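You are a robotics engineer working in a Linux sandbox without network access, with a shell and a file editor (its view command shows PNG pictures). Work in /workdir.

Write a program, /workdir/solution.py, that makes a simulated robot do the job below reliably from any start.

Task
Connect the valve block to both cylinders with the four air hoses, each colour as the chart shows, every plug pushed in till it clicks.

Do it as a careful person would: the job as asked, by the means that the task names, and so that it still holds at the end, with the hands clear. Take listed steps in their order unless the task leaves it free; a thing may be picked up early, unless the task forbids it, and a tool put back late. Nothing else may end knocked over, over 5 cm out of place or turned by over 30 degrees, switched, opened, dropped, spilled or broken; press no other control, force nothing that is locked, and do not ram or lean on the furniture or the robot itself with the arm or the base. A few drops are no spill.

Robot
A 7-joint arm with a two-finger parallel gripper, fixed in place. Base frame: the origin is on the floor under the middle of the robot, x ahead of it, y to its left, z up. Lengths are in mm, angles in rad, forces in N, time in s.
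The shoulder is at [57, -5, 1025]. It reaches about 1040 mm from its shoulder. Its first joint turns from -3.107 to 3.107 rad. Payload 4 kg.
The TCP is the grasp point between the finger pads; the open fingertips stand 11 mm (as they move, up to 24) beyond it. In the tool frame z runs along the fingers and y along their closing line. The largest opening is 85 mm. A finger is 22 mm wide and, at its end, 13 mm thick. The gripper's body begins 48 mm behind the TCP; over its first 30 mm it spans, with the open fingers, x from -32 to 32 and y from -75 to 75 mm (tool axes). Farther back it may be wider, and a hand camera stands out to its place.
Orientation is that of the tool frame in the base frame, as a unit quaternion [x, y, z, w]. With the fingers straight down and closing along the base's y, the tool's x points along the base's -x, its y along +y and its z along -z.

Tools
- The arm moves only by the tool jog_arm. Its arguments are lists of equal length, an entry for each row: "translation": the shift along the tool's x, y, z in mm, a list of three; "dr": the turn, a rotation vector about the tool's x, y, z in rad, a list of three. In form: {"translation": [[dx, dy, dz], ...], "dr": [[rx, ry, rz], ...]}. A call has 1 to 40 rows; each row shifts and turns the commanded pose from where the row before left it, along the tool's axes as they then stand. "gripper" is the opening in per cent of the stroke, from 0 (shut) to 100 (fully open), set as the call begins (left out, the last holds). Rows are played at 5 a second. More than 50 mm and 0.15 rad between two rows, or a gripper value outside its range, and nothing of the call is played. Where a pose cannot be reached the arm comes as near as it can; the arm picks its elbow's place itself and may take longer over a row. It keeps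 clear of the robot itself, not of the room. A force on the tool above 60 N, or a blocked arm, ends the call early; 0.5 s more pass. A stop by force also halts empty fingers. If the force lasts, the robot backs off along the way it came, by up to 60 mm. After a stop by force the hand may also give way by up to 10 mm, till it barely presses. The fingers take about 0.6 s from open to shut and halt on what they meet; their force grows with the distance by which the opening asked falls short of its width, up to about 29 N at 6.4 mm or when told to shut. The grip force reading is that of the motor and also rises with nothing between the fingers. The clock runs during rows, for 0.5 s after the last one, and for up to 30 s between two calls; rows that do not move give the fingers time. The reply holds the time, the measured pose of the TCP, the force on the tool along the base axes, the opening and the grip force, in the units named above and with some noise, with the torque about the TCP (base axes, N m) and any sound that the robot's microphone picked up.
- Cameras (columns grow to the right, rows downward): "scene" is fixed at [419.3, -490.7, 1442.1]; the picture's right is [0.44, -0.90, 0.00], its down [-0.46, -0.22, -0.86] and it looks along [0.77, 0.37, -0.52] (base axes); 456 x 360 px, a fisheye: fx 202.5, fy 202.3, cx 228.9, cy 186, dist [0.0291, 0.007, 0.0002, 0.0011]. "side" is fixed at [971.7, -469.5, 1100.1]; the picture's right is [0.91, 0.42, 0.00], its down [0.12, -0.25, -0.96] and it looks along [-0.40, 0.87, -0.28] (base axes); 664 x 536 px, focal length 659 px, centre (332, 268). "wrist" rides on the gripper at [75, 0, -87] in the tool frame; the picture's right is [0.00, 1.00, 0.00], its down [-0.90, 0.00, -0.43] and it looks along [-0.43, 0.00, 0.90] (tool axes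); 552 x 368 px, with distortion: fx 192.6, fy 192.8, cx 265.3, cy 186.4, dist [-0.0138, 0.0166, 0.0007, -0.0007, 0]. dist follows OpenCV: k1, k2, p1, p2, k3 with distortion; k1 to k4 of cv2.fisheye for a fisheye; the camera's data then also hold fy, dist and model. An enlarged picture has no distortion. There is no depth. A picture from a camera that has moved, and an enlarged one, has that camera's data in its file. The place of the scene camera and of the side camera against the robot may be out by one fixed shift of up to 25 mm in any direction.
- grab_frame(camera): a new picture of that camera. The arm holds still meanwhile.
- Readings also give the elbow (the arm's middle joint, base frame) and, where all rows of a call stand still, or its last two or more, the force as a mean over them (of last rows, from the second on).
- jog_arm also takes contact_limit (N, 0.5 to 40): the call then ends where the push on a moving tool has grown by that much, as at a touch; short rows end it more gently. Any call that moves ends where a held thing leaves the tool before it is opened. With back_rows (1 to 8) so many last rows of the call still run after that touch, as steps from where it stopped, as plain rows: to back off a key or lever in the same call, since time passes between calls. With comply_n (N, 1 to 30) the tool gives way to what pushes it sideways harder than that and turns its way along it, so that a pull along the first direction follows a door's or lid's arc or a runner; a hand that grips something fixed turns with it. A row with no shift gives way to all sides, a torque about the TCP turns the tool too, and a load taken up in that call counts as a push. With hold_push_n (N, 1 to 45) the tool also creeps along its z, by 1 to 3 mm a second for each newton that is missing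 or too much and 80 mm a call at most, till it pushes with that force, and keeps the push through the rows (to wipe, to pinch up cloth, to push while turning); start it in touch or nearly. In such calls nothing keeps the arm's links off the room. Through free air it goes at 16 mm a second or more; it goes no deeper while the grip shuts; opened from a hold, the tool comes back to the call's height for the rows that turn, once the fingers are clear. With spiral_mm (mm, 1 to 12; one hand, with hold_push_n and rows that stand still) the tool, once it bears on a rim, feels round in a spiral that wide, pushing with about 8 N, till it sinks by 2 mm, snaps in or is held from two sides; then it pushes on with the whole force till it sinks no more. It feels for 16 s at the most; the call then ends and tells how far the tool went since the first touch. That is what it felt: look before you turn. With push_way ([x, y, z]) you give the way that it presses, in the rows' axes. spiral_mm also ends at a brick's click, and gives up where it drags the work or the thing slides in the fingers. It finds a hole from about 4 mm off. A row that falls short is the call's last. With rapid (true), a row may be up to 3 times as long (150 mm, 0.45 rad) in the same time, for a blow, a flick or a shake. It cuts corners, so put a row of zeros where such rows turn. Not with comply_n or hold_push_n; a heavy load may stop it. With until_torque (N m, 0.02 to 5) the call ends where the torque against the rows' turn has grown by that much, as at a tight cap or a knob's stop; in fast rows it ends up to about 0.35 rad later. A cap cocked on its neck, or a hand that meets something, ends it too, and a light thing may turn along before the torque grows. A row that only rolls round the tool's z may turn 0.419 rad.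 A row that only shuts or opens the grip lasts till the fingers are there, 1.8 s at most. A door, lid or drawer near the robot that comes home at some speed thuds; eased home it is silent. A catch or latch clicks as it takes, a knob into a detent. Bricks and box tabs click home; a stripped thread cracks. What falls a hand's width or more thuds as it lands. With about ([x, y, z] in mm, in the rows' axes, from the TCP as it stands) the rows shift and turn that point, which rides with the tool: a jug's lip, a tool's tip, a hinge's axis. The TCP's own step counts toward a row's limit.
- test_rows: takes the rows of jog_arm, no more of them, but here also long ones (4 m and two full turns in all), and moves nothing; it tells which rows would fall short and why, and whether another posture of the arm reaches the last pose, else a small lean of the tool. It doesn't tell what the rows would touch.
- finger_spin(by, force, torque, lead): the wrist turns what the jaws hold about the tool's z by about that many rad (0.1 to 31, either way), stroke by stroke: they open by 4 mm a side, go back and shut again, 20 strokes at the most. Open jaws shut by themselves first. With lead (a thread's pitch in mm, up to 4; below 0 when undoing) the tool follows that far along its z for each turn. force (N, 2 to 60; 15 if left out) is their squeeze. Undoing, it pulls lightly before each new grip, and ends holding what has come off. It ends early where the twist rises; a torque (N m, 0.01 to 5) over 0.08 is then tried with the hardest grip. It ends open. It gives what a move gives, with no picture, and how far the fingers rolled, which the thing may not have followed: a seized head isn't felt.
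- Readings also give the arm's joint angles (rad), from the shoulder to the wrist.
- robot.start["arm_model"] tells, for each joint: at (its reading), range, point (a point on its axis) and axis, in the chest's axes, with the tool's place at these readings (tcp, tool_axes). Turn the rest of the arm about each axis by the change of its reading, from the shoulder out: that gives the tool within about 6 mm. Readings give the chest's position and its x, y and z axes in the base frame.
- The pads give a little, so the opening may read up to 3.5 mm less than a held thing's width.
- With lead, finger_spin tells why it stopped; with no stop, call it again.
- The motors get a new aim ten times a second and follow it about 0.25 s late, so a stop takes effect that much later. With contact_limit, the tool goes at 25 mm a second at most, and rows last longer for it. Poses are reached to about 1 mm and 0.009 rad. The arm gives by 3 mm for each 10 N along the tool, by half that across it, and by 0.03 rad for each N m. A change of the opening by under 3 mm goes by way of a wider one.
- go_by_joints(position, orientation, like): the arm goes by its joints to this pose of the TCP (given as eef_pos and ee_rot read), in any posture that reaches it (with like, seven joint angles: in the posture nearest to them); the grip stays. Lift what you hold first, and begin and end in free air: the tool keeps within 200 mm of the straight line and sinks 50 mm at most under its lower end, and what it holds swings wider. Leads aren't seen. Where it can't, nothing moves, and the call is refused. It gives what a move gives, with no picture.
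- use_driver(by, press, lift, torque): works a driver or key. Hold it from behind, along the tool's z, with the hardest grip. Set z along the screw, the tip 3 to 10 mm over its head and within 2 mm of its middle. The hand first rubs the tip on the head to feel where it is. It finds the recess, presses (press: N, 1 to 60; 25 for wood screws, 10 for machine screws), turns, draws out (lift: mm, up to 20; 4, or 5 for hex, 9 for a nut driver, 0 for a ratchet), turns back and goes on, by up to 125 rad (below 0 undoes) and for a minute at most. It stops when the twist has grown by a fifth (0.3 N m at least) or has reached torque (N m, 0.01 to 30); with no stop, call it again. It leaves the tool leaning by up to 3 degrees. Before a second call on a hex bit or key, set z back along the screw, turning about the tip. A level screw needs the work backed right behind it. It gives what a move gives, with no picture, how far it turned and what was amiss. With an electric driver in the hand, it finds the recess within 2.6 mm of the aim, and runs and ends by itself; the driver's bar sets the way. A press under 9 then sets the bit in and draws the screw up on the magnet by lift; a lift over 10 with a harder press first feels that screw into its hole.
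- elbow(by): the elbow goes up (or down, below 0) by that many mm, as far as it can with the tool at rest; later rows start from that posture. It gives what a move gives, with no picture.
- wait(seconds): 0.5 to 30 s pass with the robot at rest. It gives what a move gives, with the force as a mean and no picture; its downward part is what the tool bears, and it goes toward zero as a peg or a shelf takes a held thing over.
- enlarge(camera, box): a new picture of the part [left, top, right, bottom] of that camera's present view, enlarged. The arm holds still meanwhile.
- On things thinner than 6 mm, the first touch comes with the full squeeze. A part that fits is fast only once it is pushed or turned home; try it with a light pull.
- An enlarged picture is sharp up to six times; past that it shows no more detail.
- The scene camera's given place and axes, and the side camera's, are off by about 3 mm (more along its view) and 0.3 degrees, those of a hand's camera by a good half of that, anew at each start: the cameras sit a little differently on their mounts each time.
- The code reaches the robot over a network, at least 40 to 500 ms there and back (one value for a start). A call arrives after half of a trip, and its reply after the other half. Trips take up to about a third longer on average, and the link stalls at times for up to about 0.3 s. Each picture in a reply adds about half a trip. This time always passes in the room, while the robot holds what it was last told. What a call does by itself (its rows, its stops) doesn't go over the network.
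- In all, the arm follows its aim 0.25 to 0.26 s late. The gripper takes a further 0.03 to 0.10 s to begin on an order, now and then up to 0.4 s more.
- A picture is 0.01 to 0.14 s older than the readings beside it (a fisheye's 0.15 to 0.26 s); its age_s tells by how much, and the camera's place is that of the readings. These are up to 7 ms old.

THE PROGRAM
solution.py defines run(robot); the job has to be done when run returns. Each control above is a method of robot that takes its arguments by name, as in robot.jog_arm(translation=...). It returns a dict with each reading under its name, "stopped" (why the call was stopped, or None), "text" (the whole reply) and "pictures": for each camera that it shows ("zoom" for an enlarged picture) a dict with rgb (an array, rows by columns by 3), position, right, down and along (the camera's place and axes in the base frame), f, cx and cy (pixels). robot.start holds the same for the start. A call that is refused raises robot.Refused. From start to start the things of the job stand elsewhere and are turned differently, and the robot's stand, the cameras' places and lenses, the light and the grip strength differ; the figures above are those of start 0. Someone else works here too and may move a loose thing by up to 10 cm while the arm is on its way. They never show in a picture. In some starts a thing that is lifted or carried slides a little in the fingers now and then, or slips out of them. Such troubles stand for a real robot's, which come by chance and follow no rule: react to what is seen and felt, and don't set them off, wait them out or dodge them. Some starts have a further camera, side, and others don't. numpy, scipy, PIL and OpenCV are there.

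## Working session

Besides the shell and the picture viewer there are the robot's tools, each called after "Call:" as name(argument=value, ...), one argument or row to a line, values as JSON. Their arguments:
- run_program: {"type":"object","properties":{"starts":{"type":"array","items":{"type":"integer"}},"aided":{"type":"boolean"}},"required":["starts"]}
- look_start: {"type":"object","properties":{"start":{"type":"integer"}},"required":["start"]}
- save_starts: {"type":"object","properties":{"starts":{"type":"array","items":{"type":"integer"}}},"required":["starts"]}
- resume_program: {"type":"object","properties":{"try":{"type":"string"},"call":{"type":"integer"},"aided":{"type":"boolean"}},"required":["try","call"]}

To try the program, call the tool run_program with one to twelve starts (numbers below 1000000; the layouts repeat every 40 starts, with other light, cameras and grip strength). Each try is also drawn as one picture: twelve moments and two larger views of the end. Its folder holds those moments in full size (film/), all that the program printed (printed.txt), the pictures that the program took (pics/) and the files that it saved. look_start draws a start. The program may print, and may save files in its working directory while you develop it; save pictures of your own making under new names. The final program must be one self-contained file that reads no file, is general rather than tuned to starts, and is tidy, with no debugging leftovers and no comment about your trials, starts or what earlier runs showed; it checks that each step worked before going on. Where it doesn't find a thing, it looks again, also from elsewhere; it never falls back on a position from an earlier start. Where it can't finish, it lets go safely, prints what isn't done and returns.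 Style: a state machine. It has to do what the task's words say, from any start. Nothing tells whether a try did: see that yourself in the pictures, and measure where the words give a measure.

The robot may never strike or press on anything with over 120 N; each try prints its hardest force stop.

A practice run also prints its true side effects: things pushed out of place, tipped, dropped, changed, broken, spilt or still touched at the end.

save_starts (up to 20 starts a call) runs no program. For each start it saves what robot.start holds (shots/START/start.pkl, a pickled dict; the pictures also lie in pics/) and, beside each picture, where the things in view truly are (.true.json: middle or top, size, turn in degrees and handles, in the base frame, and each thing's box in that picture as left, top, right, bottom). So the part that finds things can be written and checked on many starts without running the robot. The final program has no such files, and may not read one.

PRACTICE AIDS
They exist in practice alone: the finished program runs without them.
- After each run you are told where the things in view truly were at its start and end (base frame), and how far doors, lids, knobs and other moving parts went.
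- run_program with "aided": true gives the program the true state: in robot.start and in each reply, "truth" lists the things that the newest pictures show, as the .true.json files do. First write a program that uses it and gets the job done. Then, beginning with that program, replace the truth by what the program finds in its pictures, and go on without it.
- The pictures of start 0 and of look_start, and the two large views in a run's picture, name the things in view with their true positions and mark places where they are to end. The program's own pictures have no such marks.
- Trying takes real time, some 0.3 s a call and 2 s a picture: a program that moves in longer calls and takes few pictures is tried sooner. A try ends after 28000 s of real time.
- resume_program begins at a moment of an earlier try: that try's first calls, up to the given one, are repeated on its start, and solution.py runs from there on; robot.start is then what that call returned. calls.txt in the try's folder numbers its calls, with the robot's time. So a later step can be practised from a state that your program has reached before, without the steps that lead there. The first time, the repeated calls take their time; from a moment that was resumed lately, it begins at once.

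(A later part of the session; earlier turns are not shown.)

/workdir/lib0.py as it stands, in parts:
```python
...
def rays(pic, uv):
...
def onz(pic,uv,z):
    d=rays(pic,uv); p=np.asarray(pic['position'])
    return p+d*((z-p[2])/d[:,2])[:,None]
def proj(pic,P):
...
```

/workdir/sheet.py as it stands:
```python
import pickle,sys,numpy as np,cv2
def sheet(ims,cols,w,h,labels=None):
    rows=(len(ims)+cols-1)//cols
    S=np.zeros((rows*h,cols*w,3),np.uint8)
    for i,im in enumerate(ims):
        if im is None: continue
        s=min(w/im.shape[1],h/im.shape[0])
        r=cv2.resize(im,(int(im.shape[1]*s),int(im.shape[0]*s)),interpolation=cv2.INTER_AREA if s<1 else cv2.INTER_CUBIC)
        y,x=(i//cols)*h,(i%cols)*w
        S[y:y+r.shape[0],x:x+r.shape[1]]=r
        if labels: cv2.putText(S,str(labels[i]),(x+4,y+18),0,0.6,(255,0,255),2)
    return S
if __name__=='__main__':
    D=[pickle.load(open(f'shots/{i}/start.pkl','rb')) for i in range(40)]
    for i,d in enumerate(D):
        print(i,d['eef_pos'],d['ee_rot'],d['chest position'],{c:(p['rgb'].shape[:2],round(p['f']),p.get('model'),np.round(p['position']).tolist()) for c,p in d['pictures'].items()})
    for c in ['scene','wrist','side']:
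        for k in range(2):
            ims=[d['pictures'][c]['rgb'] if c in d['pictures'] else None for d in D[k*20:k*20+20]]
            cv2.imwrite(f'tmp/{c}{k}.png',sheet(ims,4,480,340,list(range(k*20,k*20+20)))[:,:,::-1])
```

```bash
cd /workdir/runs/004_start17; ls . pics film; cat calls.txt; grep -v "^[a-g]1\? \(wrist\|zoom\)" printed.txt
```

```text
.:
P.pkl
calls.txt
film
film.png
pics
printed.txt
solution.py

film:
00_0s.png
01_6s.png
02_6s.png
03_12s.png
04_12s.png
05_18s.png
06_18s.png
07_25s.png
08_25s.png
09_31s.png
10_31s.png
11_31s.png

pics:
000_scene.json
000_scene.png
000_side.json
000_side.png
000_wrist.json
000_wrist.png
002_wrist.json
002_wrist.png
003_zoom.json
003_zoom.png
006_wrist.json
006_wrist.png
007_zoom.json
007_zoom.png
009_wrist.json
009_wrist.png
011_zoom.json
011_zoom.png
013_wrist.json
013_wrist.png
014_zoom.json
014_zoom.png
017_wrist.json
017_wrist.png
018_zoom.json
018_zoom.png
021_wrist.json
021_wrist.png
022_zoom.json
022_zoom.png
024_wrist.json
024_wrist.png
025_zoom.json
025_zoom.png
1 1.9 s jog_arm
2 2.4 s grab_frame
3 3.1 s enlarge
4 6.2 s jog_arm
5 6.6 s grab_frame
6 7.3 s enlarge
7 11.3 s jog_arm
8 11.8 s grab_frame
9 12.5 s enlarge
10 16.7 s jog_arm
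11 17.2 s grab_frame
12 18.0 s enlarge
13 21.0 s jog_arm
14 21.6 s grab_frame
15 22.3 s enlarge
16 24.5 s jog_arm
17 25.0 s grab_frame
18 25.7 s enlarge
19 28.9 s jog_arm
20 29.5 s grab_frame
21 30.2 s enlarge
/workdir/runs/004_start17 True 3.13.15 (main, Aug  5 2026, 12:25:43) [GCC 15.3.0]
['Refused', 'start']
go [420 -55 900] err [ 0.3 -0.3  0.3] [-0.0023  0.0029  0.0017] F [0.0, 0.2, -0.4] gap 85.3 stop None [] t 1.9
t: 1.9
eef_pos: [420.3, -55.3, 900.3]
ee_rot: [-0.001, 0.989, -0.001, 0.148]
force: [0.0, 0.2, -0.4]
moment: [0.01, -0.05, -0.02]
finger_gap: 85.3
grasp_force: 0.0
joint angles: [0.262, 0.187, 0.541, 2.288, -0.414, 0.436, -2.527]
elbow: [139.0, 15.1, 1437.2]
joints allow a turn about the tool's z of: [1.396, -6.283]
chest position: [0.0, -0.1, 1024.7]
chest axes: [[1.0, 0.0, 0.0], [0.0, 1.0, 0.0], [0.0, 0.0, 1.0]]
go [400 -55 800] err [13.4 -0.4 65.1] [0.0031 0.2668 0.0033] F [-0.2, -0.6, 0.9] gap 85.3 stop None [] t 6.2
go [ 400 -245  860] err [31.   0.8 62.6] [-0.001   0.2555  0.0039] F [0.0, 0.7, 0.4] gap 85.3 stop None [] t 11.3
go [400 135 860] err [30.6  1.1 63.1] [-0.0005  0.2555  0.0019] F [0.5, -0.5, -0.1] gap 85.3 stop None [] t 16.7
go [470 135 950] err [50.6  0.5 42.1] [-0.002   0.2629  0.002 ] F [-0.6, -0.6, 0.5] gap 85.3 stop None [] t 21.0
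go [470 -55 950] err [49.5  1.2 42.8] [0.004  0.2629 0.004 ] F [0.5, 0.0, -0.9] gap 85.3 stop None [] t 24.5
go [ 440 -487  830] err [19.5  1.8 54.5] [0.004  0.2629 0.004 ] F [0.3, 0.1, -0.3] gap 85.3 stop None [] t 28.9
```

```bash
cd /workdir; python3 -c "
from lib0 import *
from sheet import sheet
P=pickle.load(open('runs/004_start17/P.pkl','rb'))
ks=['a','a1','b','b1','c','c1','d','d1','f','f1','g','g1']
cv2.imwrite('tmp/a.png',sheet([P[k]['rgb'] for k in ks],3,552,400,ks)[:,:,::-1])
for k in P: print(k,P[k]['rgb'].shape,P[k]['f'],P[k]['cx'],P[k]['cy'],P[k]['position'],P[k]['along'])
"
```

```text
a (368, 552, 3) 192.6 265.3 186.4 [323.4 -55.8 962.9] [ 6.763e-01  7.000e-04 -7.367e-01]
a1 (372, 552, 3) 504.7 250.0 334.4 [323.4 -55.8 962.9] [ 0.6762  0.0008 -0.7368]
b (368, 552, 3) 192.6 265.3 186.4 [309.4 -56.6 913.5] [ 0.7698  0.0046 -0.6382]
b1 (372, 552, 3) 595.4 261.0 392.1 [309.4 -56.6 913.5] [ 0.7698  0.0047 -0.6382]
c (368, 552, 3) 192.6 265.3 186.4 [ 337.3 -245.3  989.6] [ 0.6358  0.0018 -0.7719]
c1 (372, 552, 3) 595.0 261.0 453.6 [ 337.3 -245.3  989.5] [ 0.6356  0.0018 -0.772 ]
d (368, 552, 3) 192.6 265.3 186.4 [336.9 135.3 990.2] [ 0.6358  0.002  -0.7719]
d1 (372, 552, 3) 595.0 261.0 453.6 [336.9 135.3 990.2] [ 0.6357  0.0019 -0.7719]
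e (368, 552, 3) 192.6 265.3 186.4 [ 471.3  134.4 1096.3] [ 1.808e-01 -9.000e-04 -9.835e-01]
e1 (372, 552, 3) 595.0 261.0 453.6 [ 471.2  134.4 1096.4] [ 1.809e-01 -8.000e-04 -9.835e-01]
f (368, 552, 3) 192.6 265.3 186.4 [ 470.9  -54.8 1097.5] [ 0.181  -0.0013 -0.9835]
f1 (372, 552, 3) 510.6 263.1 389.2 [ 470.6  -54.8 1097.6] [ 0.1812 -0.0012 -0.9834]
g (368, 552, 3) 192.6 265.3 186.4 [ 409.8 -486.3  989.2] [ 0.1809 -0.0013 -0.9835]
g1 (372, 552, 3) 795.4 277.0 274.6 [ 409.8 -486.2  989.5] [ 0.1813 -0.0016 -0.9834]
```

View /workdir/tmp/a.png

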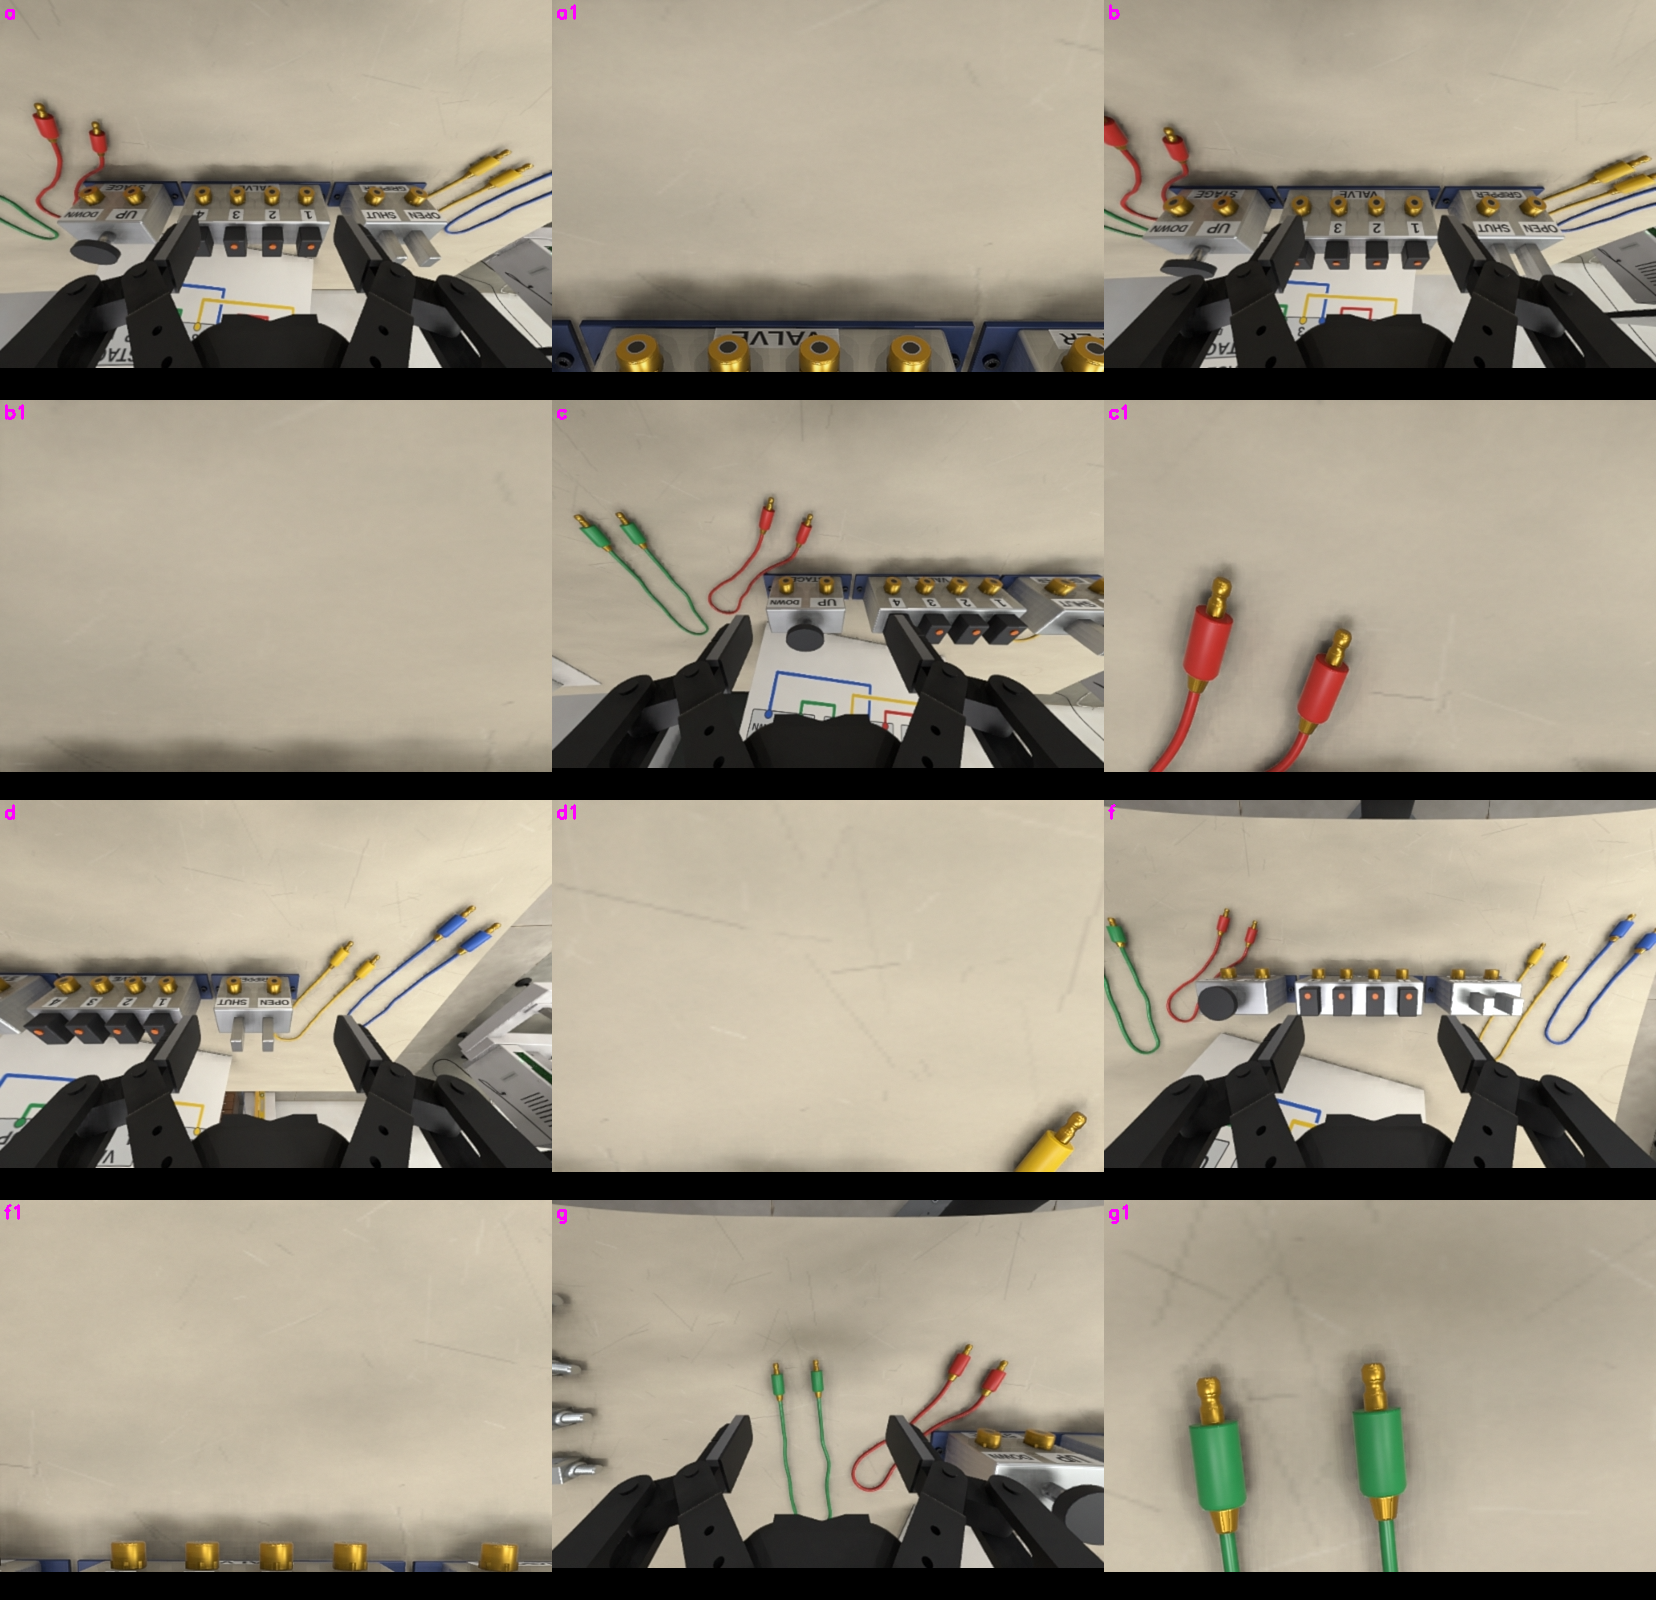

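```bash
cd /workdir; cat > arm0.py <<'E'

def toolR(yaw, pitch=0.0):
    """yaw: heading of tool -x ; pitch>0: fingers lean to point along heading"""
    base=Rot.from_quat([0,1,0,0])
    return Rot.from_rotvec([0,0,yaw])*Rot.from_rotvec([0,-pitch,0])*base
class Arm:
    def __init__(s,robot):
        s.r=robot; s.take(robot.start); s.P={}
    def take(s,o):
        s.last=o; s.p=np.array(o['eef_pos']); s.R=Rot.from_quat(o['ee_rot'])
    def rows(s,p,R,step=45,turn=0.14,n=None):
        d=np.asarray(p,float)-s.p; rv=(s.R.inv()*R).as_rotvec()
        n=n or int(max(1,np.ceil(np.linalg.norm(d)/step),np.ceil(np.linalg.norm(rv)/turn)))
        T=[];D=[]
        for i in range(n):
            Ri=s.R*Rot.from_rotvec(rv*i/n)
            T.append(Ri.inv().apply(d/n).tolist());D.append((rv/n).tolist())
        return T,D
    def go(s,p,R,step=45,turn=0.14,still=0,v=False,**kw):
        T,D=s.rows(p,R,step,turn)
        T+=[[0,0,0]]*still;D+=[[0,0,0]]*still
        o=s.r.jog_arm(translation=T,dr=D,**kw); s.take(o)
        e=s.p-p; er=(s.R*R.inv()).as_rotvec()
        print('go',np.round(p,1),'err',np.round(e,1),np.round(er,4),'F',o['force'],o['moment'],'gap',o['finger_gap'],o['grasp_force'],'stop',o['stopped'],'t',o['t'],'q',o['joint angles'])
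        extra=[l for l in o['text'].split('\n') if l.split(':')[0] not in ('t','eef_pos','ee_rot','force','moment','finger_gap','grasp_force','joint angles','elbow','chest position','chest axes',"joints allow a turn about the tool's z of")]
        if extra: print('   ',extra,[k for k in o if k not in s.r.start])
        return o
    def shot(s,name,cam='wrist'):
        p=s.r.grab_frame(camera=cam)['pictures'][cam]; p['tcp']=s.p.copy(); p['R']=s.R.as_matrix(); s.P[name]=p; s.save(); return p
    def zoom(s,name,pic,P,k=4,cam='wrist'):
        u,v=proj(pic,P)[0]; h,w=pic['rgb'].shape[:2]; w2,h2=w/k/2,h/k/2
        u=np.clip(u,w2,w-w2); v=np.clip(v,h2,h-h2)
        p=s.r.enlarge(camera=cam,box=[int(u-w2),int(v-h2),int(u+w2),int(v+h2)])['pictures']['zoom']; p['tcp']=s.p.copy(); p['R']=s.R.as_matrix(); s.P[name]=p; s.save(); return p
    def save(s): pickle.dump(s.P,open('P.pkl','wb'))
E
cat lib0.py arm0.py > solution.py; cat >> solution.py <<'E'
def run(robot):
    a=Arm(robot)
    for n,y in (('s',-245),('v',-55),('g',135)):
        a.go([450,y,900],toolR(0,0.3))
        a.go([450,y,830],toolR(0,0.3))
        p=a.shot(n+'0'); a.zoom(n+'0z',p,[505,y,785],2.5)
        a.go([450,y,900],toolR(0,0.0))
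        a.go([570,y,900],toolR(0,0.0))
        p=a.shot(n+'1'); a.zoom(n+'1z',p,[530,y,800],2.5)
        a.go([450,y,900],toolR(0,0.0))
    a.go([444,-487,900],toolR(0,0.0))
    a.go([480,-487,790],toolR(0,0.0))
    p=a.shot('p'); a.zoom('pz',p,[444,-487,747],4)
    for g in (60,35,18,0):
        a.go([480,-487,790],toolR(0,0.0),gripper=g,still=3)
        p=a.shot('f%d'%g); a.zoom('f%dz'%g,p,[480,-487,775],3)
E
cat > show.py <<'E'
import sys,pickle,cv2,glob
from sheet import sheet
run=sorted(glob.glob('runs/%s*'%sys.argv[1]))[-1]
P=pickle.load(open(run+'/P.pkl','rb'))
ks=sys.argv[2].split(',') if len(sys.argv)>2 and sys.argv[2]!='all' else list(P)
cols=int(sys.argv[3]) if len(sys.argv)>3 else 3
w=int(sys.argv[4]) if len(sys.argv)>4 else 552
cv2.imwrite('tmp/a.png',sheet([P[k]['rgb'] for k in ks],cols,w,w*372//552,ks)[:,:,::-1])
E
```

```text
(no output)
```

Call:
run_program(
  starts=[17],
)

```text
start 17: the program ran to its end; ended at 56 s after 43 calls; force stops 0; side effects: none; picture: runs/005_start17/film.png
truly, at the start (base frame, mm): red air hose middle [531.0, -363.0, 743.0]; red plug middle [443.0, -263.0, 747.0], turned -113.0 degrees; red plug middle [423.0, -309.0, 747.0], turned -113.0 degrees; blue air hose middle [558.0, 345.0, 743.0]; blue plug middle [453.0, 422.0, 747.0], turned -115.0 degrees; blue plug middle [432.0, 377.0, 747.0], turned -115.0 degrees; yellow air hose middle [604.0, 211.0, 743.0]; yellow plug middle [500.0, 289.0, 747.0], turned -116.0 degrees; yellow plug middle [478.0, 244.0, 747.0], turned -116.0 degrees; green air hose middle [574.0, -500.0, 743.0]; green plug middle [444.0, -487.0, 747.0], turned -85.0 degrees; green plug middle [449.0, -537.0, 747.0], turned -85.0 degrees; hose chart middle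 [783.0, -170.0, 873.0], turned -107.0 degrees
truly, at the end (base frame, mm): red air hose middle [531.0, -363.0, 743.0]; red plug middle [443.0, -263.0, 747.0], turned -113.0 degrees; red plug middle [423.0, -309.0, 747.0], turned -113.0 degrees; blue air hose middle [558.0, 345.0, 743.0]; blue plug middle [453.0, 422.0, 747.0], turned -115.0 degrees; blue plug middle [432.0, 377.0, 747.0], turned -115.0 degrees; yellow air hose middle [604.0, 211.0, 743.0]; yellow plug middle [500.0, 289.0, 747.0], turned -116.0 degrees; yellow plug middle [478.0, 244.0, 747.0], turned -116.0 degrees; green air hose middle [574.0, -500.0, 743.0]; green plug middle [444.0, -487.0, 747.0], turned -85.0 degrees; green plug middle [449.0, -537.0, 747.0], turned -85.0 degrees; steel clevis fork middle [495.0, -812.0, 752.0], turned 92.0 degrees; steel clevis fork middle [430.0, -812.0, 752.0], turned 84.0 degrees; steel clevis fork middle [358.0, -812.0, 752.0], turned 94.0 degrees; hose chart middle [783.0, -170.0, 873.0], turned -107.0 degrees
 None t 23.3 q [0.37, 0.431, 0.71, 1.939, -0.375, 0.899, -2.608]
go [450 135 900] err [-1.3  0.5  1.4] [-0.0073  0.0009 -0.0051] F [-0.3, -0.3, 0.2] [-0.02, 0.02, -0.01] gap 85.3 0.0 stop None t 25.3 q [1.168, 0.377, 0.955, 2.147, -0.438, 0.515, -3.084]
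go [450 135 830] err [ 2.   0.  -1.5] [0.0014 0.0009 0.0043] F [-0.5, -0.2, 1.0] [-0.02, 0.0, -0.03] gap 85.3 0.0 stop None t 26.8 q [0.874, 0.503, 0.613, 2.224, -0.717, 0.274, -2.826]
go [450 135 900] err [-1.5  1.1  2.1] [ 0.    -0.004  0.   ] F [0.4, 0.8, 1.0] [-0.07, -0.03, 0.0] gap 85.3 0.0 stop None t 30.1 q [0.929, 0.504, 0.848, 1.871, -0.456, 0.969, -3.019]
go [570 135 900] err [ 0.7 -1.8 -1.9] [0.   0.01 0.  ] F [0.1, 0.6, 0.5] [0.01, 0.0, 0.04] gap 85.3 0.0 stop None t 31.9 q [0.728, 0.773, 0.874, 1.445, -0.609, 1.216, -2.92]
go [450 135 900] err [-0.3 -1.9 -2.5] [ 0.004 -0.006 -0.002] F [0.7, -0.5, 0.3] [0.0, 0.03, 0.01] gap 85.3 0.0 stop None t 35.2 q [1.019, 0.574, 1.026, 1.881, -0.583, 1.012, -2.883]
go [ 444 -487  900] err [ 4.3 -0.9  3.4] [ 0.002 -0.002  0.002] F [-0.4, 0.0, -0.8] [0.01, 0.01, -0.02] gap 85.3 0.1 stop None t 39.0 q [-0.578, 0.955, 0.829, 0.998, -0.658, 1.419, -1.885]
go [ 480 -487  790] err [-3.   4.1 -0.7] [-0.004  0.006  0.   ] F [0.5, 0.2, 0.5] [0.0, -0.04, 0.03] gap 85.3 0.0 stop None t 40.7 q [-0.543, 1.115, 0.792, 1.047, -0.735, 1.236, -1.89]
go [ 480 -487  790] err [ 0.4 -1.3  1. ] [-0.002 -0.004  0.002] F [-1.0, 0.2, 0.0] [-0.03, 0.02, -0.02] gap 51.3 0.0 stop None t 44.2 q [-0.559, 1.122, 0.787, 1.018, -0.74, 1.25, -1.894]
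    ['mean force: [-0.18, -0.21, -0.34]'] ['mean force', "joints allow a turn about the tool's z of"]
go [ 480 -487  790] err [ 0.5  0.2 -0.5] [-0.002 -0.004  0.002] F [0.1, -0.7, -0.3] [0.0, 0.01, 0.0] gap 30.2 0.1 stop None t 47.5 q [-0.555, 1.122, 0.785, 1.025, -0.74, 1.244, -1.892]
    ['mean force: [0.36, -0.06, -0.32]'] ['mean force', "joints allow a turn about the tool's z of"]
go [ 480 -487  790] err [-0.6 -0.3  0.8] [ 0.008  0.002 -0.008] F [0.1, 0.1, -0.2] [0.02, 0.01, 0.01] gap 15.4 0.0 stop None t 50.9 q [-0.562, 1.126, 0.787, 1.009, -0.738, 1.264, -1.906]
    ['mean force: [0.08, 0.02, 0.11]'] ['mean force', "joints allow a turn about the tool's z of"]
go [ 480 -487  790] err [-0.1  0.1 -0.5] [-0.006  0.006  0.002] F [-0.3, 0.5, -0.3] [-0.02, 0.0, 0.02] gap 0.1 18.8 stop None t 54.3 q [-0.55, 1.124, 0.791, 1.021, -0.735, 1.246, -1.899]
    ['mean force: [0.08, -0.12, 0.05]'] ['mean force', "joints allow a turn about the tool's z of"]
```

```bash
cd /workdir; python3 show.py 005 s0z,v0z,g0z,s1z,v1z,g1z,pz,f18,f18z; head -22 runs/005*/printed.txt | cut -c1-75
```

```text
go [ 450 -245  900] err [-0.3 -0.1  0.2] [ 0.0003  0.0009 -0.002 ] F [-0.2,
go [ 450 -245  830] err [ 0.4  1.2 -0.4] [ 0.0003  0.0009 -0.002 ] F [-0.3,
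go [ 450 -245  900] err [ 0.2 -1.3 -0.2] [-0.006 -0.006  0.002] F [-0.1, 0.
go [ 570 -245  900] err [ 0.8  1.  -2.1] [0.002 0.008 0.002] F [0.0, -0.3, 
go [ 450 -245  900] err [-1.7 -0.3  0.3] [ 0.006 -0.006  0.002] F [0.1, 0.1
go [450 -55 900] err [0.8 1.4 0.9] [-0.0034  0.0009 -0.0046] F [-0.2, -0.2,
go [450 -55 830] err [ 0.4 -0.5 -0.6] [0.0008 0.0009 0.0082] F [-0.1, 1.4, 
go [450 -55 900] err [-1.4  0.9 -1.2] [-0.002 -0.002 -0.008] F [-0.5, -0.4,
go [570 -55 900] err [ 3.3 -2.1  1.1] [-0.006  0.006  0.002] F [0.0, 0.1, -
go [450 -55 900] err [-2.1  1.4 -1.5] [ 0.012 -0.006  0.002] F [0.1, 0.0, 0
go [450 135 900] err [-1.3  0.5  1.4] [-0.0073  0.0009 -0.0051] F [-0.3, -0
go [450 135 830] err [ 2.   0.  -1.5] [0.0014 0.0009 0.0043] F [-0.5, -0.2,
go [450 135 900] err [-1.5  1.1  2.1] [ 0.    -0.004  0.   ] F [0.4, 0.8, 1
go [570 135 900] err [ 0.7 -1.8 -1.9] [0.   0.01 0.  ] F [0.1, 0.6, 0.5] [0
go [450 135 900] err [-0.3 -1.9 -2.5] [ 0.004 -0.006 -0.002] F [0.7, -0.5, 
go [ 444 -487  900] err [ 4.3 -0.9  3.4] [ 0.002 -0.002  0.002] F [-0.4, 0.
go [ 480 -487  790] err [-3.   4.1 -0.7] [-0.004  0.006  0.   ] F [0.5, 0.2
go [ 480 -487  790] err [ 0.4 -1.3  1. ] [-0.002 -0.004  0.002] F [-1.0, 0.
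    ['mean force: [-0.18, -0.21, -0.34]'] ['mean force', "joints allow a tu
go [ 480 -487  790] err [ 0.5  0.2 -0.5] [-0.002 -0.004  0.002] F [0.1, -0.
    ['mean force: [0.36, -0.06, -0.32]'] ['mean force', "joints allow a tur
go [ 480 -487  790] err [-0.6 -0.3  0.8] [ 0.008  0.002 -0.008] F [0.1, 0.1
```

View /workdir/tmp/a.png

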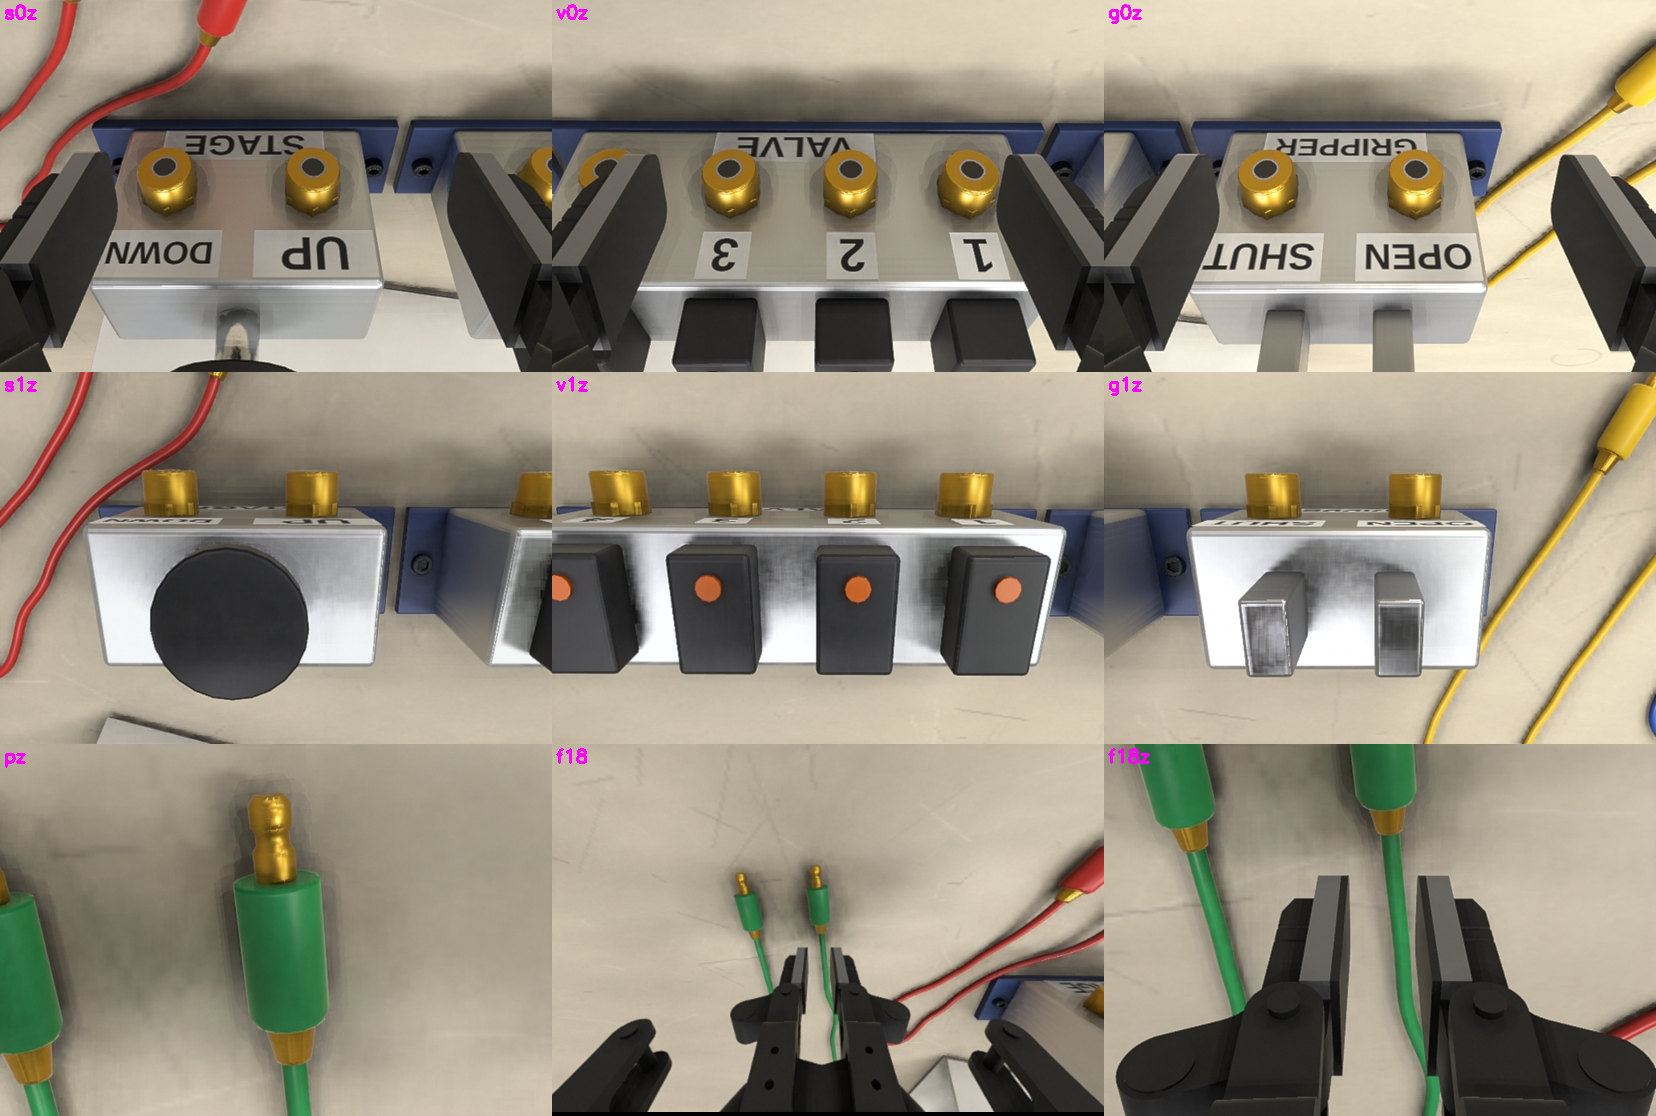

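```bash
cd /workdir; cat > tri.py <<'E'
from lib0 import *
np.set_printoptions(precision=1,suppress=True)
P=pickle.load(open('runs/005_start17/P.pkl','rb')); P.update(pickle.load(open('runs/004_start17/P.pkl','rb')))
def tri(*obs):
    A=np.zeros((3,3));b=np.zeros(3);L=[]
    for k,u,v in obs:
        d=rays(P[k],[u,v])[0];M=np.eye(3)-np.outer(d,d);A+=M;b+=M@P[k]['position'];L.append((M,P[k]['position']))
    x=np.linalg.solve(A,b);return x,[round(float(np.linalg.norm(M@(x-p))),2) for M,p in L]
def holes(k):
    g=P[k]['rgb'].astype(int); m=(g.max(2)<85).astype(np.uint8)
    n,l,st,c=cv2.connectedComponentsWithStats(m)
    return [(np.round(c[i],1),st[i,4]) for i in range(1,n) if 100<st[i,4]<600 and st[i,4]>0.7*st[i,2]*st[i,3] and 0.7<st[i,2]/st[i,3]<1.5]
if __name__=='__main__':
    for k in ['s0z','v0z','g0z','a1']: print(k,holes(k))
    print('p3',tri(('v0z',730-552,168),('v1z',734-552,472-372+2)))
    print('btn2',tri(('v1z',858-552,589-372),('a',272,246),('f',1375-1104,996-800)))
    print('blk top front edge R',tri(('g0z',1486-1104,285),('g1z',1486-1104,533-372)))
    print('blk top front edge L',tri(('g0z',1190-1104,283),('g1z',1190-1104,532-372)))
    print('blk top back R',tri(('g0z',1468-1104,343),('g1z',1479-1104,666-372)))
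    print('stage top front R',tri(('s0z',383,283),('s1z',386,531-372)))
    print('stage top front L',tri(('s0z',93,283),('s1z',89,531-372)))
    print('disc',tri(('s1z',229,623-372),('c',805-552,638-400),('f',1218-1104,1002-800)))
    print('gfinger',tri(('g1z',1400-1104,639-372),('d',268,1046-800)))
    print('plate',tri(('g0z',1501-1104,122),('g1z',1496-1104,509-372)))
    for n,u,v in (('tip',269,795),('sl0',277,878),('sl1',287,1022),('tail',294,1066),('l',236,900),('r',322,900)):
        print(n,onz(P['pz'],[u,v-744],747.5))
E
python3 tri.py
```

```text
s0z [(array([164.1, 166.5]), np.int32(302)), (array([312.7, 166.7]), np.int32(299))]
v0z [(array([176.4, 168.3]), np.int32(292)), (array([298.3, 168.8]), np.int32(287)), (array([419.7, 169.3]), np.int32(279))]
g0z [(array([371.8, 168.4]), np.int32(321)), (array([160.9, 168.8]), np.int32(285)), (array([311.7, 168.9]), np.int32(282))]
a1 [(array([ 83.9, 346.6]), np.int32(149)), (array([358.7, 347.4]), np.int32(134))]
p3 (array([500.6, -92.6, 779.4]), [0.06, 0.06])
btn2 (array([531.6, -47.1, 841.5]), [0.67, 0.37, 0.36])
blk top front edge R (array([518. , 170.8, 815.8]), [0.38, 0.38])
blk top front edge L (array([517.8,  69.6, 815.1]), [0.05, 0.05])
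blk top back R (array([566. , 171.5, 817.8]), [0.57, 0.57])
stage top front R (array([ 517.7, -208.2,  816.2]), [0.09, 0.09])
stage top front L (array([ 517.9, -309.2,  816.1]), [0.03, 0.03])
disc (array([ 540.2, -260.1,  845. ]), [0.91, 0.23, 0.74])
gfinger (array([542.2, 139.5, 855.2]), [0.33, 0.33])
plate (array([516.4, 190.5, 741.1]), [0.27, 0.27])
tip [[ 420.6 -488.5  747.5]]
sl0 [[ 434.3 -487.3  747.5]]
sl1 [[ 461.2 -485.7  747.5]]
tail [[ 470.4 -484.4  747.5]]
l [[ 438.1 -494.5  747.5]]
r [[ 438.1 -479.6  747.5]]
```

```bash
cd /workdir; python3 -c "
from lib0 import *
from sheet import sheet
D=[pickle.load(open(f'shots/{i}/start.pkl','rb')) for i in (25,7,4)]
D2=[pickle.load(open(f'shots/{i}/start.pkl','rb')) for i in (1,12,22)]
cv2.imwrite('tmp/a.png',sheet([d['pictures']['side']['rgb'] for d in D]+[d['pictures']['scene']['rgb'] for d in D2],3,560,450)[:,:,::-1])
for i in range(0,40,4):
    d=pickle.load(open(f'shots/{i}/start.pkl','rb')); p=d['pictures']['wrist']
    print(i,d['joint angles'],d['elbow'],np.round(p['position']-d['eef_pos'],1),p['along'],p['right'],p['f'],p['cx'],p['cy'])
"
```

```text
0 [-0.559, 0.421, -1.171, 1.457, 0.386, 1.517, 2.541] [194.8, -97.2, 1409.4] [-74.2  -0.3  88.1] [ 4.305e-01  5.000e-04 -9.025e-01] [-1.7e-03  1.0e+00 -2.0e-04] 192.6 265.3 186.4
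4 [-0.627, 0.436, -1.086, 1.621, 0.396, 1.326, 2.623] [197.5, -105.3, 1407.3] [-75.5   0.4  87.9] [ 4.315e-01 -7.000e-04 -9.021e-01] [-0.0014  1.     -0.0015] 192.6 265.3 186.4
8 [0.014, 0.241, 0.492, 1.581, -0.115, 1.347, -2.651] [162.6, -3.2, 1433.7] [-74.    0.   87.6] [ 4.304e-01  3.000e-04 -9.026e-01] [0.0014 1.     0.001 ] 192.6 265.3 186.4
12 [-0.037, 0.311, -0.642, 1.587, 0.19, 1.309, 2.51] [184.3, -11.3, 1428.6] [-75.3  -0.5  87.6] [ 4.304e-01  4.000e-04 -9.026e-01] [-8.e-04  1.e+00 -0.e+00] 192.6 265.3 186.4
16 [-0.087, 0.394, -0.803, 1.419, 0.283, 1.447, 2.429] [215.7, -22.3, 1414.7] [-75.3  -0.8  87.6] [ 4.299e-01  5.000e-04 -9.029e-01] [-8.e-04  1.e+00  1.e-04] 192.6 265.3 186.4
20 [0.677, 0.166, -0.105, 1.581, 0.017, 1.395, 2.358] [120.6, 38.7, 1440.0] [-75.8   0.5  88.1] [ 4.301e-01  3.000e-04 -9.028e-01] [-2.e-04  1.e+00  2.e-04] 192.6 265.3 186.4
24 [0.618, 0.206, -0.059, 1.356, 0.012, 1.58, 2.468] [133.5, 44.0, 1435.5] [-75.7   0.   87.8] [ 0.4309  0.0023 -0.9024] [-0.0016  1.      0.0017] 192.6 265.3 186.4
28 [-0.522, 0.442, -1.236, 1.405, 0.415, 1.581, 2.464] [206.3, -95.7, 1407.5] [-74.8  -0.8  87.7] [ 0.4295 -0.001  -0.903 ] [ 8.e-04  1.e+00 -7.e-04] 192.6 265.3 186.4
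32 [-0.527, 0.428, -1.169, 1.485, 0.393, 1.487, 2.499] [199.8, -92.8, 1409.1] [-74.2   0.4  87.8] [ 0.432   0.0012 -0.9019] [-2.2e-03  1.0e+00  3.0e-04] 192.6 265.3 186.4
36 [0.127, 0.384, -0.56, 1.489, 0.206, 1.326, 2.436] [216.1, 12.8, 1413.9] [-74.7  -0.1  87.8] [ 4.296e-01  3.000e-04 -9.030e-01] [-4.e-04  1.e+00  2.e-04] 192.6 265.3 186.4
```

View /workdir/tmp/a.png

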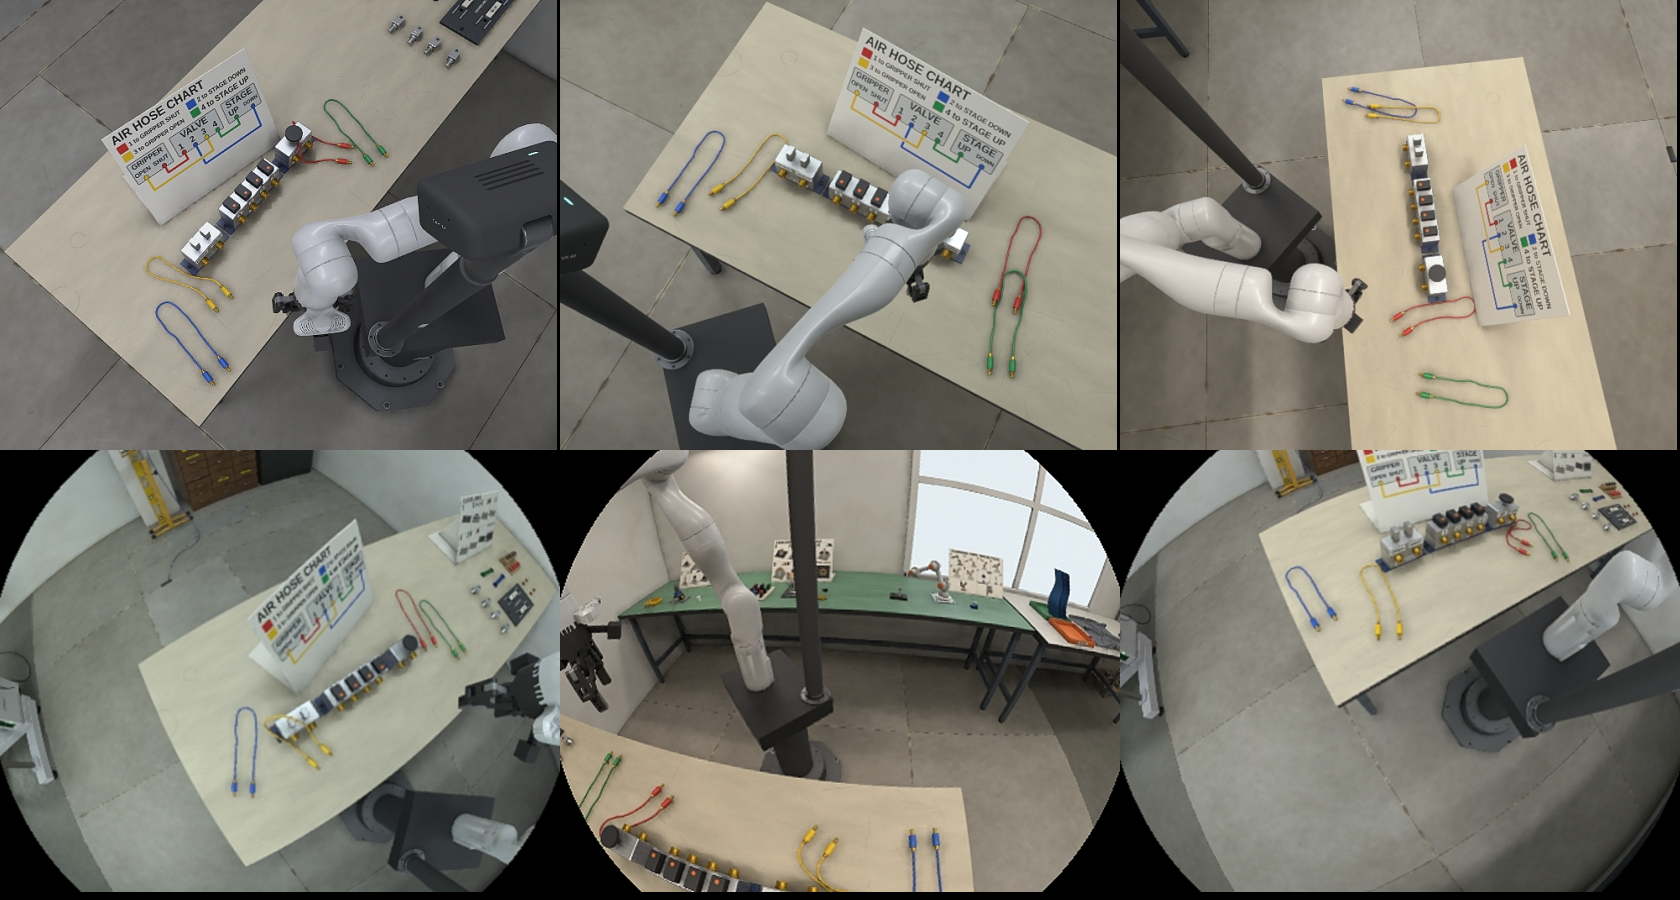

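```bash
cd /workdir; python3 - <<'E'
s=open('arm0.py').read()
s=s.replace("""o=s.r.jog_arm(translation=T,dr=D,**kw); s.take(o)
        e=s.p-p; er=(s.R*R.inv()).as_rotvec()""","""o=s.r.jog_arm(translation=T,dr=D,**kw); s.take(o)
        e=s.p-p; er=(s.R*R.inv()).as_rotvec()
        if not o['stopped'] and np.linalg.norm(e)<8: s.p=np.array(p,float); s.R=R""")
s=s.replace("p['tcp']=s.p.copy(); p['R']=s.R.as_matrix()","p['tcp']=np.array(s.last['eef_pos']); p['R']=Rot.from_quat(s.last['ee_rot']).as_matrix()")
open('arm0.py','w').write(s)
E
cat lib0.py arm0.py > solution.py; cat >> solution.py <<'E'
def run(robot):
    a=Arm(robot); D=np.radians
    a.go([448,-486.6,900],toolR(D(90)))
    a.go([448,-486.6,820],toolR(D(184.7)),gripper=35)
    p=a.shot('pre'); a.zoom('prez',p,[448,-486.6,747],4)
    a.go([448,-486.6,775],toolR(D(184.7)))
    a.go([448,-486.6,755],toolR(D(184.7)),step=3,contact_limit=4,still=0)
    a.go([448,-486.6,765],toolR(D(184.7)),still=2)
    a.go([448,-486.6,765],toolR(D(184.7)),gripper=0,still=3)
    p=a.shot('held'); a.zoom('heldz',p,[444,-486.6,747],6)
    a.go([448,-486.6,800],toolR(D(184.7)),step=15)
    p=a.shot('held2'); a.zoom('held2z',p,[444,-486.6,782],6); a.shot('s0','side')
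    a.go([340,-400,800],toolR(D(140)),step=20); a.shot('s1','side')
    a.go([340,-250,800],toolR(D(90)),step=20); a.shot('s2','side')
    a.go([400,-137.6,800],toolR(D(0)),step=20); a.shot('s3','side')
    a.go([465,-137.6,797.5],toolR(D(0)),step=20,still=2); a.shot('s4','side')
    p=a.shot('at'); a.zoom('atz',p,[480,-137.6,780],5)
    a.go([485,-137.6,797.5],toolR(D(0)),step=2,contact_limit=5)
    p=a.shot('at2'); a.zoom('at2z',p,[490,-137.6,780],5)
E
```

```text
(no output)
```

Call:
run_program(
  starts=[17],
)

```text
start 17: the program ran to its end; ended at 41 s after 27 calls; force stops 0; side effects: green lead a is still touched; picture: runs/006_start17/film.png
truly, at the start (base frame, mm): red air hose middle [531.0, -363.0, 743.0]; red plug middle [443.0, -263.0, 747.0], turned -113.0 degrees; red plug middle [423.0, -309.0, 747.0], turned -113.0 degrees; blue air hose middle [558.0, 345.0, 743.0]; blue plug middle [453.0, 422.0, 747.0], turned -115.0 degrees; blue plug middle [432.0, 377.0, 747.0], turned -115.0 degrees; yellow air hose middle [604.0, 211.0, 743.0]; yellow plug middle [500.0, 289.0, 747.0], turned -116.0 degrees; yellow plug middle [478.0, 244.0, 747.0], turned -116.0 degrees; green air hose middle [574.0, -500.0, 743.0]; green plug middle [444.0, -487.0, 747.0], turned -85.0 degrees; green plug middle [449.0, -537.0, 747.0], turned -85.0 degrees; hose chart middle [783.0, -170.0, 873.0], turned -107.0 degrees
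truly, at the end (base frame, mm): red air hose middle [531.0, -363.0, 743.0]; red plug middle [443.0, -263.0, 747.0], turned -113.0 degrees; red plug middle [424.0, -309.0, 747.0], turned -113.0 degrees; blue air hose middle [558.0, 345.0, 743.0]; blue plug middle [453.0, 422.0, 747.0], turned -115.0 degrees; blue plug middle [432.0, 377.0, 747.0], turned -115.0 degrees; yellow air hose middle [604.0, 211.0, 743.0]; yellow plug middle [500.0, 289.0, 747.0], turned -116.0 degrees; yellow plug middle [478.0, 244.0, 747.0], turned -116.0 degrees; green air hose middle [371.0, -297.0, 752.0]; green plug middle [483.0, -139.0, 779.0], turned 89.0 degrees; green plug middle [306.0, -512.0, 748.0], turned -5.0 degrees; hose chart middle [783.0, -170.0, 873.0], turned -107.0 degrees
he tool got t 11.9 q [-1.073, 1.065, -0.4, 1.112, 0.407, 1.037, 0.74]
    ["stopped in row 6: the force on the tool changed by as much as was asked; the commanded pose now lies on the row's line, as far along as the tool got"] ["joints allow a turn about the tool's z of", 'stopped in row 6']
go [ 448.  -486.6  765. ] err [ 0.2  0.8 -0.5] [-0.002  -0.0001  0.002 ] F [0.8, 0.5, -0.5] [0.03, 0.02, -0.01] gap 29.2 0.0 stop None t 13.4 q [-1.075, 1.061, -0.4, 1.117, 0.407, 1.035, 0.738]
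    ['mean force: [-0.05, 0.12, 0.1]'] ['mean force', "joints allow a turn about the tool's z of"]
go [ 448.  -486.6  765. ] err [-0.6  0.3 -0.5] [-0.    -0.     0.002] F [-0.1, 0.1, 0.3] [0.0, -0.03, -0.02] gap 14.9 24.9 stop None t 15.5 q [-1.077, 1.061, -0.4, 1.119, 0.407, 1.035, 0.74]
    ['mean force: [0.01, -0.08, 0.17]'] ['mean force', "joints allow a turn about the tool's z of"]
go [ 448.  -486.6  800. ] err [-1.1  0.1  0.1] [-0.002  -0.0001  0.002 ] F [1.0, 0.6, 0.0] [-0.02, 0.02, 0.0] gap 14.9 25.3 stop None t 18.5 q [-1.08, 1.012, -0.408, 1.101, 0.389, 1.1, 0.754]
go [ 340 -400  800] err [-0.6 -0.8  0. ] [ 0.0019 -0.0007 -0.0042] F [-0.3, -0.4, 0.2] [0.01, 0.0, -0.05] gap 14.9 24.5 stop None t 23.3 q [-1.1, 0.735, -0.211, 1.677, 0.204, 0.754, 0.091]
go [ 340 -250  800] err [-0.5  0.8  2.1] [-0.0028  0.0028 -0.0028] F [0.2, 0.2, 0.0] [-0.06, -0.02, -0.01] gap 14.9 24.9 stop None t 26.6 q [-0.695, 0.545, 0.045, 2.077, -0.037, 0.522, -0.808]
go [ 400.  -137.6  800. ] err [-0.2  0.6 -0.2] [ 0.002  0.002 -0.004] F [0.0, -0.9, 0.0] [-0.03, 0.0, 0.01] gap 14.9 24.6 stop None t 30.8 q [-0.021, 0.576, 0.506, 2.115, -0.511, 0.572, -2.25]
go [ 465.  -137.6  797.5] err [-0.1  0.6 -0.1] [ 0.002  0.002 -0.002] F [0.0, -0.1, 0.0] [-0.01, -0.01, 0.05] gap 14.9 25.1 stop None t 33.8 q [0.024, 0.672, 0.522, 1.916, -0.513, 0.689, -2.335]
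    ['mean force: [0.47, -0.31, -0.3]'] ['mean force', "joints allow a turn about the tool's z of"]
go [ 485.  -137.6  797.5] err [-5.3 -1.1 -1.2] [-0.002  0.006 -0.006] F [3.1, -1.9, -1.9] [-0.03, 0.01, -0.05] gap 14.9 24.9 stop stopped in row 9: the force on the tool changed by as much as was asked; the commanded pose now lies on the row's line, as far along as the tool got t 39.0 q [0.035, 0.7, 0.531, 1.866, -0.511, 0.719, -2.361]
    ["stopped in row 9: the force on the tool changed by as much as was asked; the commanded pose now lies on the row's line, as far along as the tool got"] ["joints allow a turn about the tool's z of", 'stopped in row 9']
```

```bash
cd /workdir; python3 show.py 006 prez,heldz,held2z,s0,s1,s2,s3,at,atz,s4,at2,at2z; head -6 runs/006*/printed.txt | cut -c1-175
```

```text
go [ 448.  -486.6  900. ] err [-0.5 -1.   0.9] [ 0.0057 -0.     -0.0014] F [0.4, -0.2, -1.0] [0.05, -0.01, -0.01] gap 85.3 0.0 stop None t 3.3 q [-0.929, 0.871, -0.059, 0.977,
go [ 448.  -486.6  820. ] err [0.1 0.3 0.3] [-0.002  -0.0001  0.004 ] F [-0.8, 0.2, 0.6] [-0.01, -0.03, 0.01] gap 29.2 0.1 stop None t 6.8 q [-1.084, 0.991, -0.428, 1.08, 0.39
go [ 448.  -486.6  775. ] err [ 0.5  0.3 -0.5] [-0.    -0.     0.002] F [0.3, 0.4, 0.0] [0.0, 0.0, 0.0] gap 29.2 0.0 stop None t 9.5 q [-1.077, 1.051, -0.405, 1.108, 0.405, 1.
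go [ 448.  -486.6  755. ] err [ 0.8 -0.1  8.5] [-0.    -0.     0.002] F [0.1, 0.0, 0.5] [0.03, -0.02, -0.01] gap 29.2 0.2 stop stopped in row 6: the force on the tool changed 
    ["stopped in row 6: the force on the tool changed by as much as was asked; the commanded pose now lies on the row's line, as far along as the tool got"] ["joints allow a t
go [ 448.  -486.6  765. ] err [ 0.2  0.8 -0.5] [-0.002  -0.0001  0.002 ] F [0.8, 0.5, -0.5] [0.03, 0.02, -0.01] gap 29.2 0.0 stop None t 13.4 q [-1.075, 1.061, -0.4, 1.117, 0.
```

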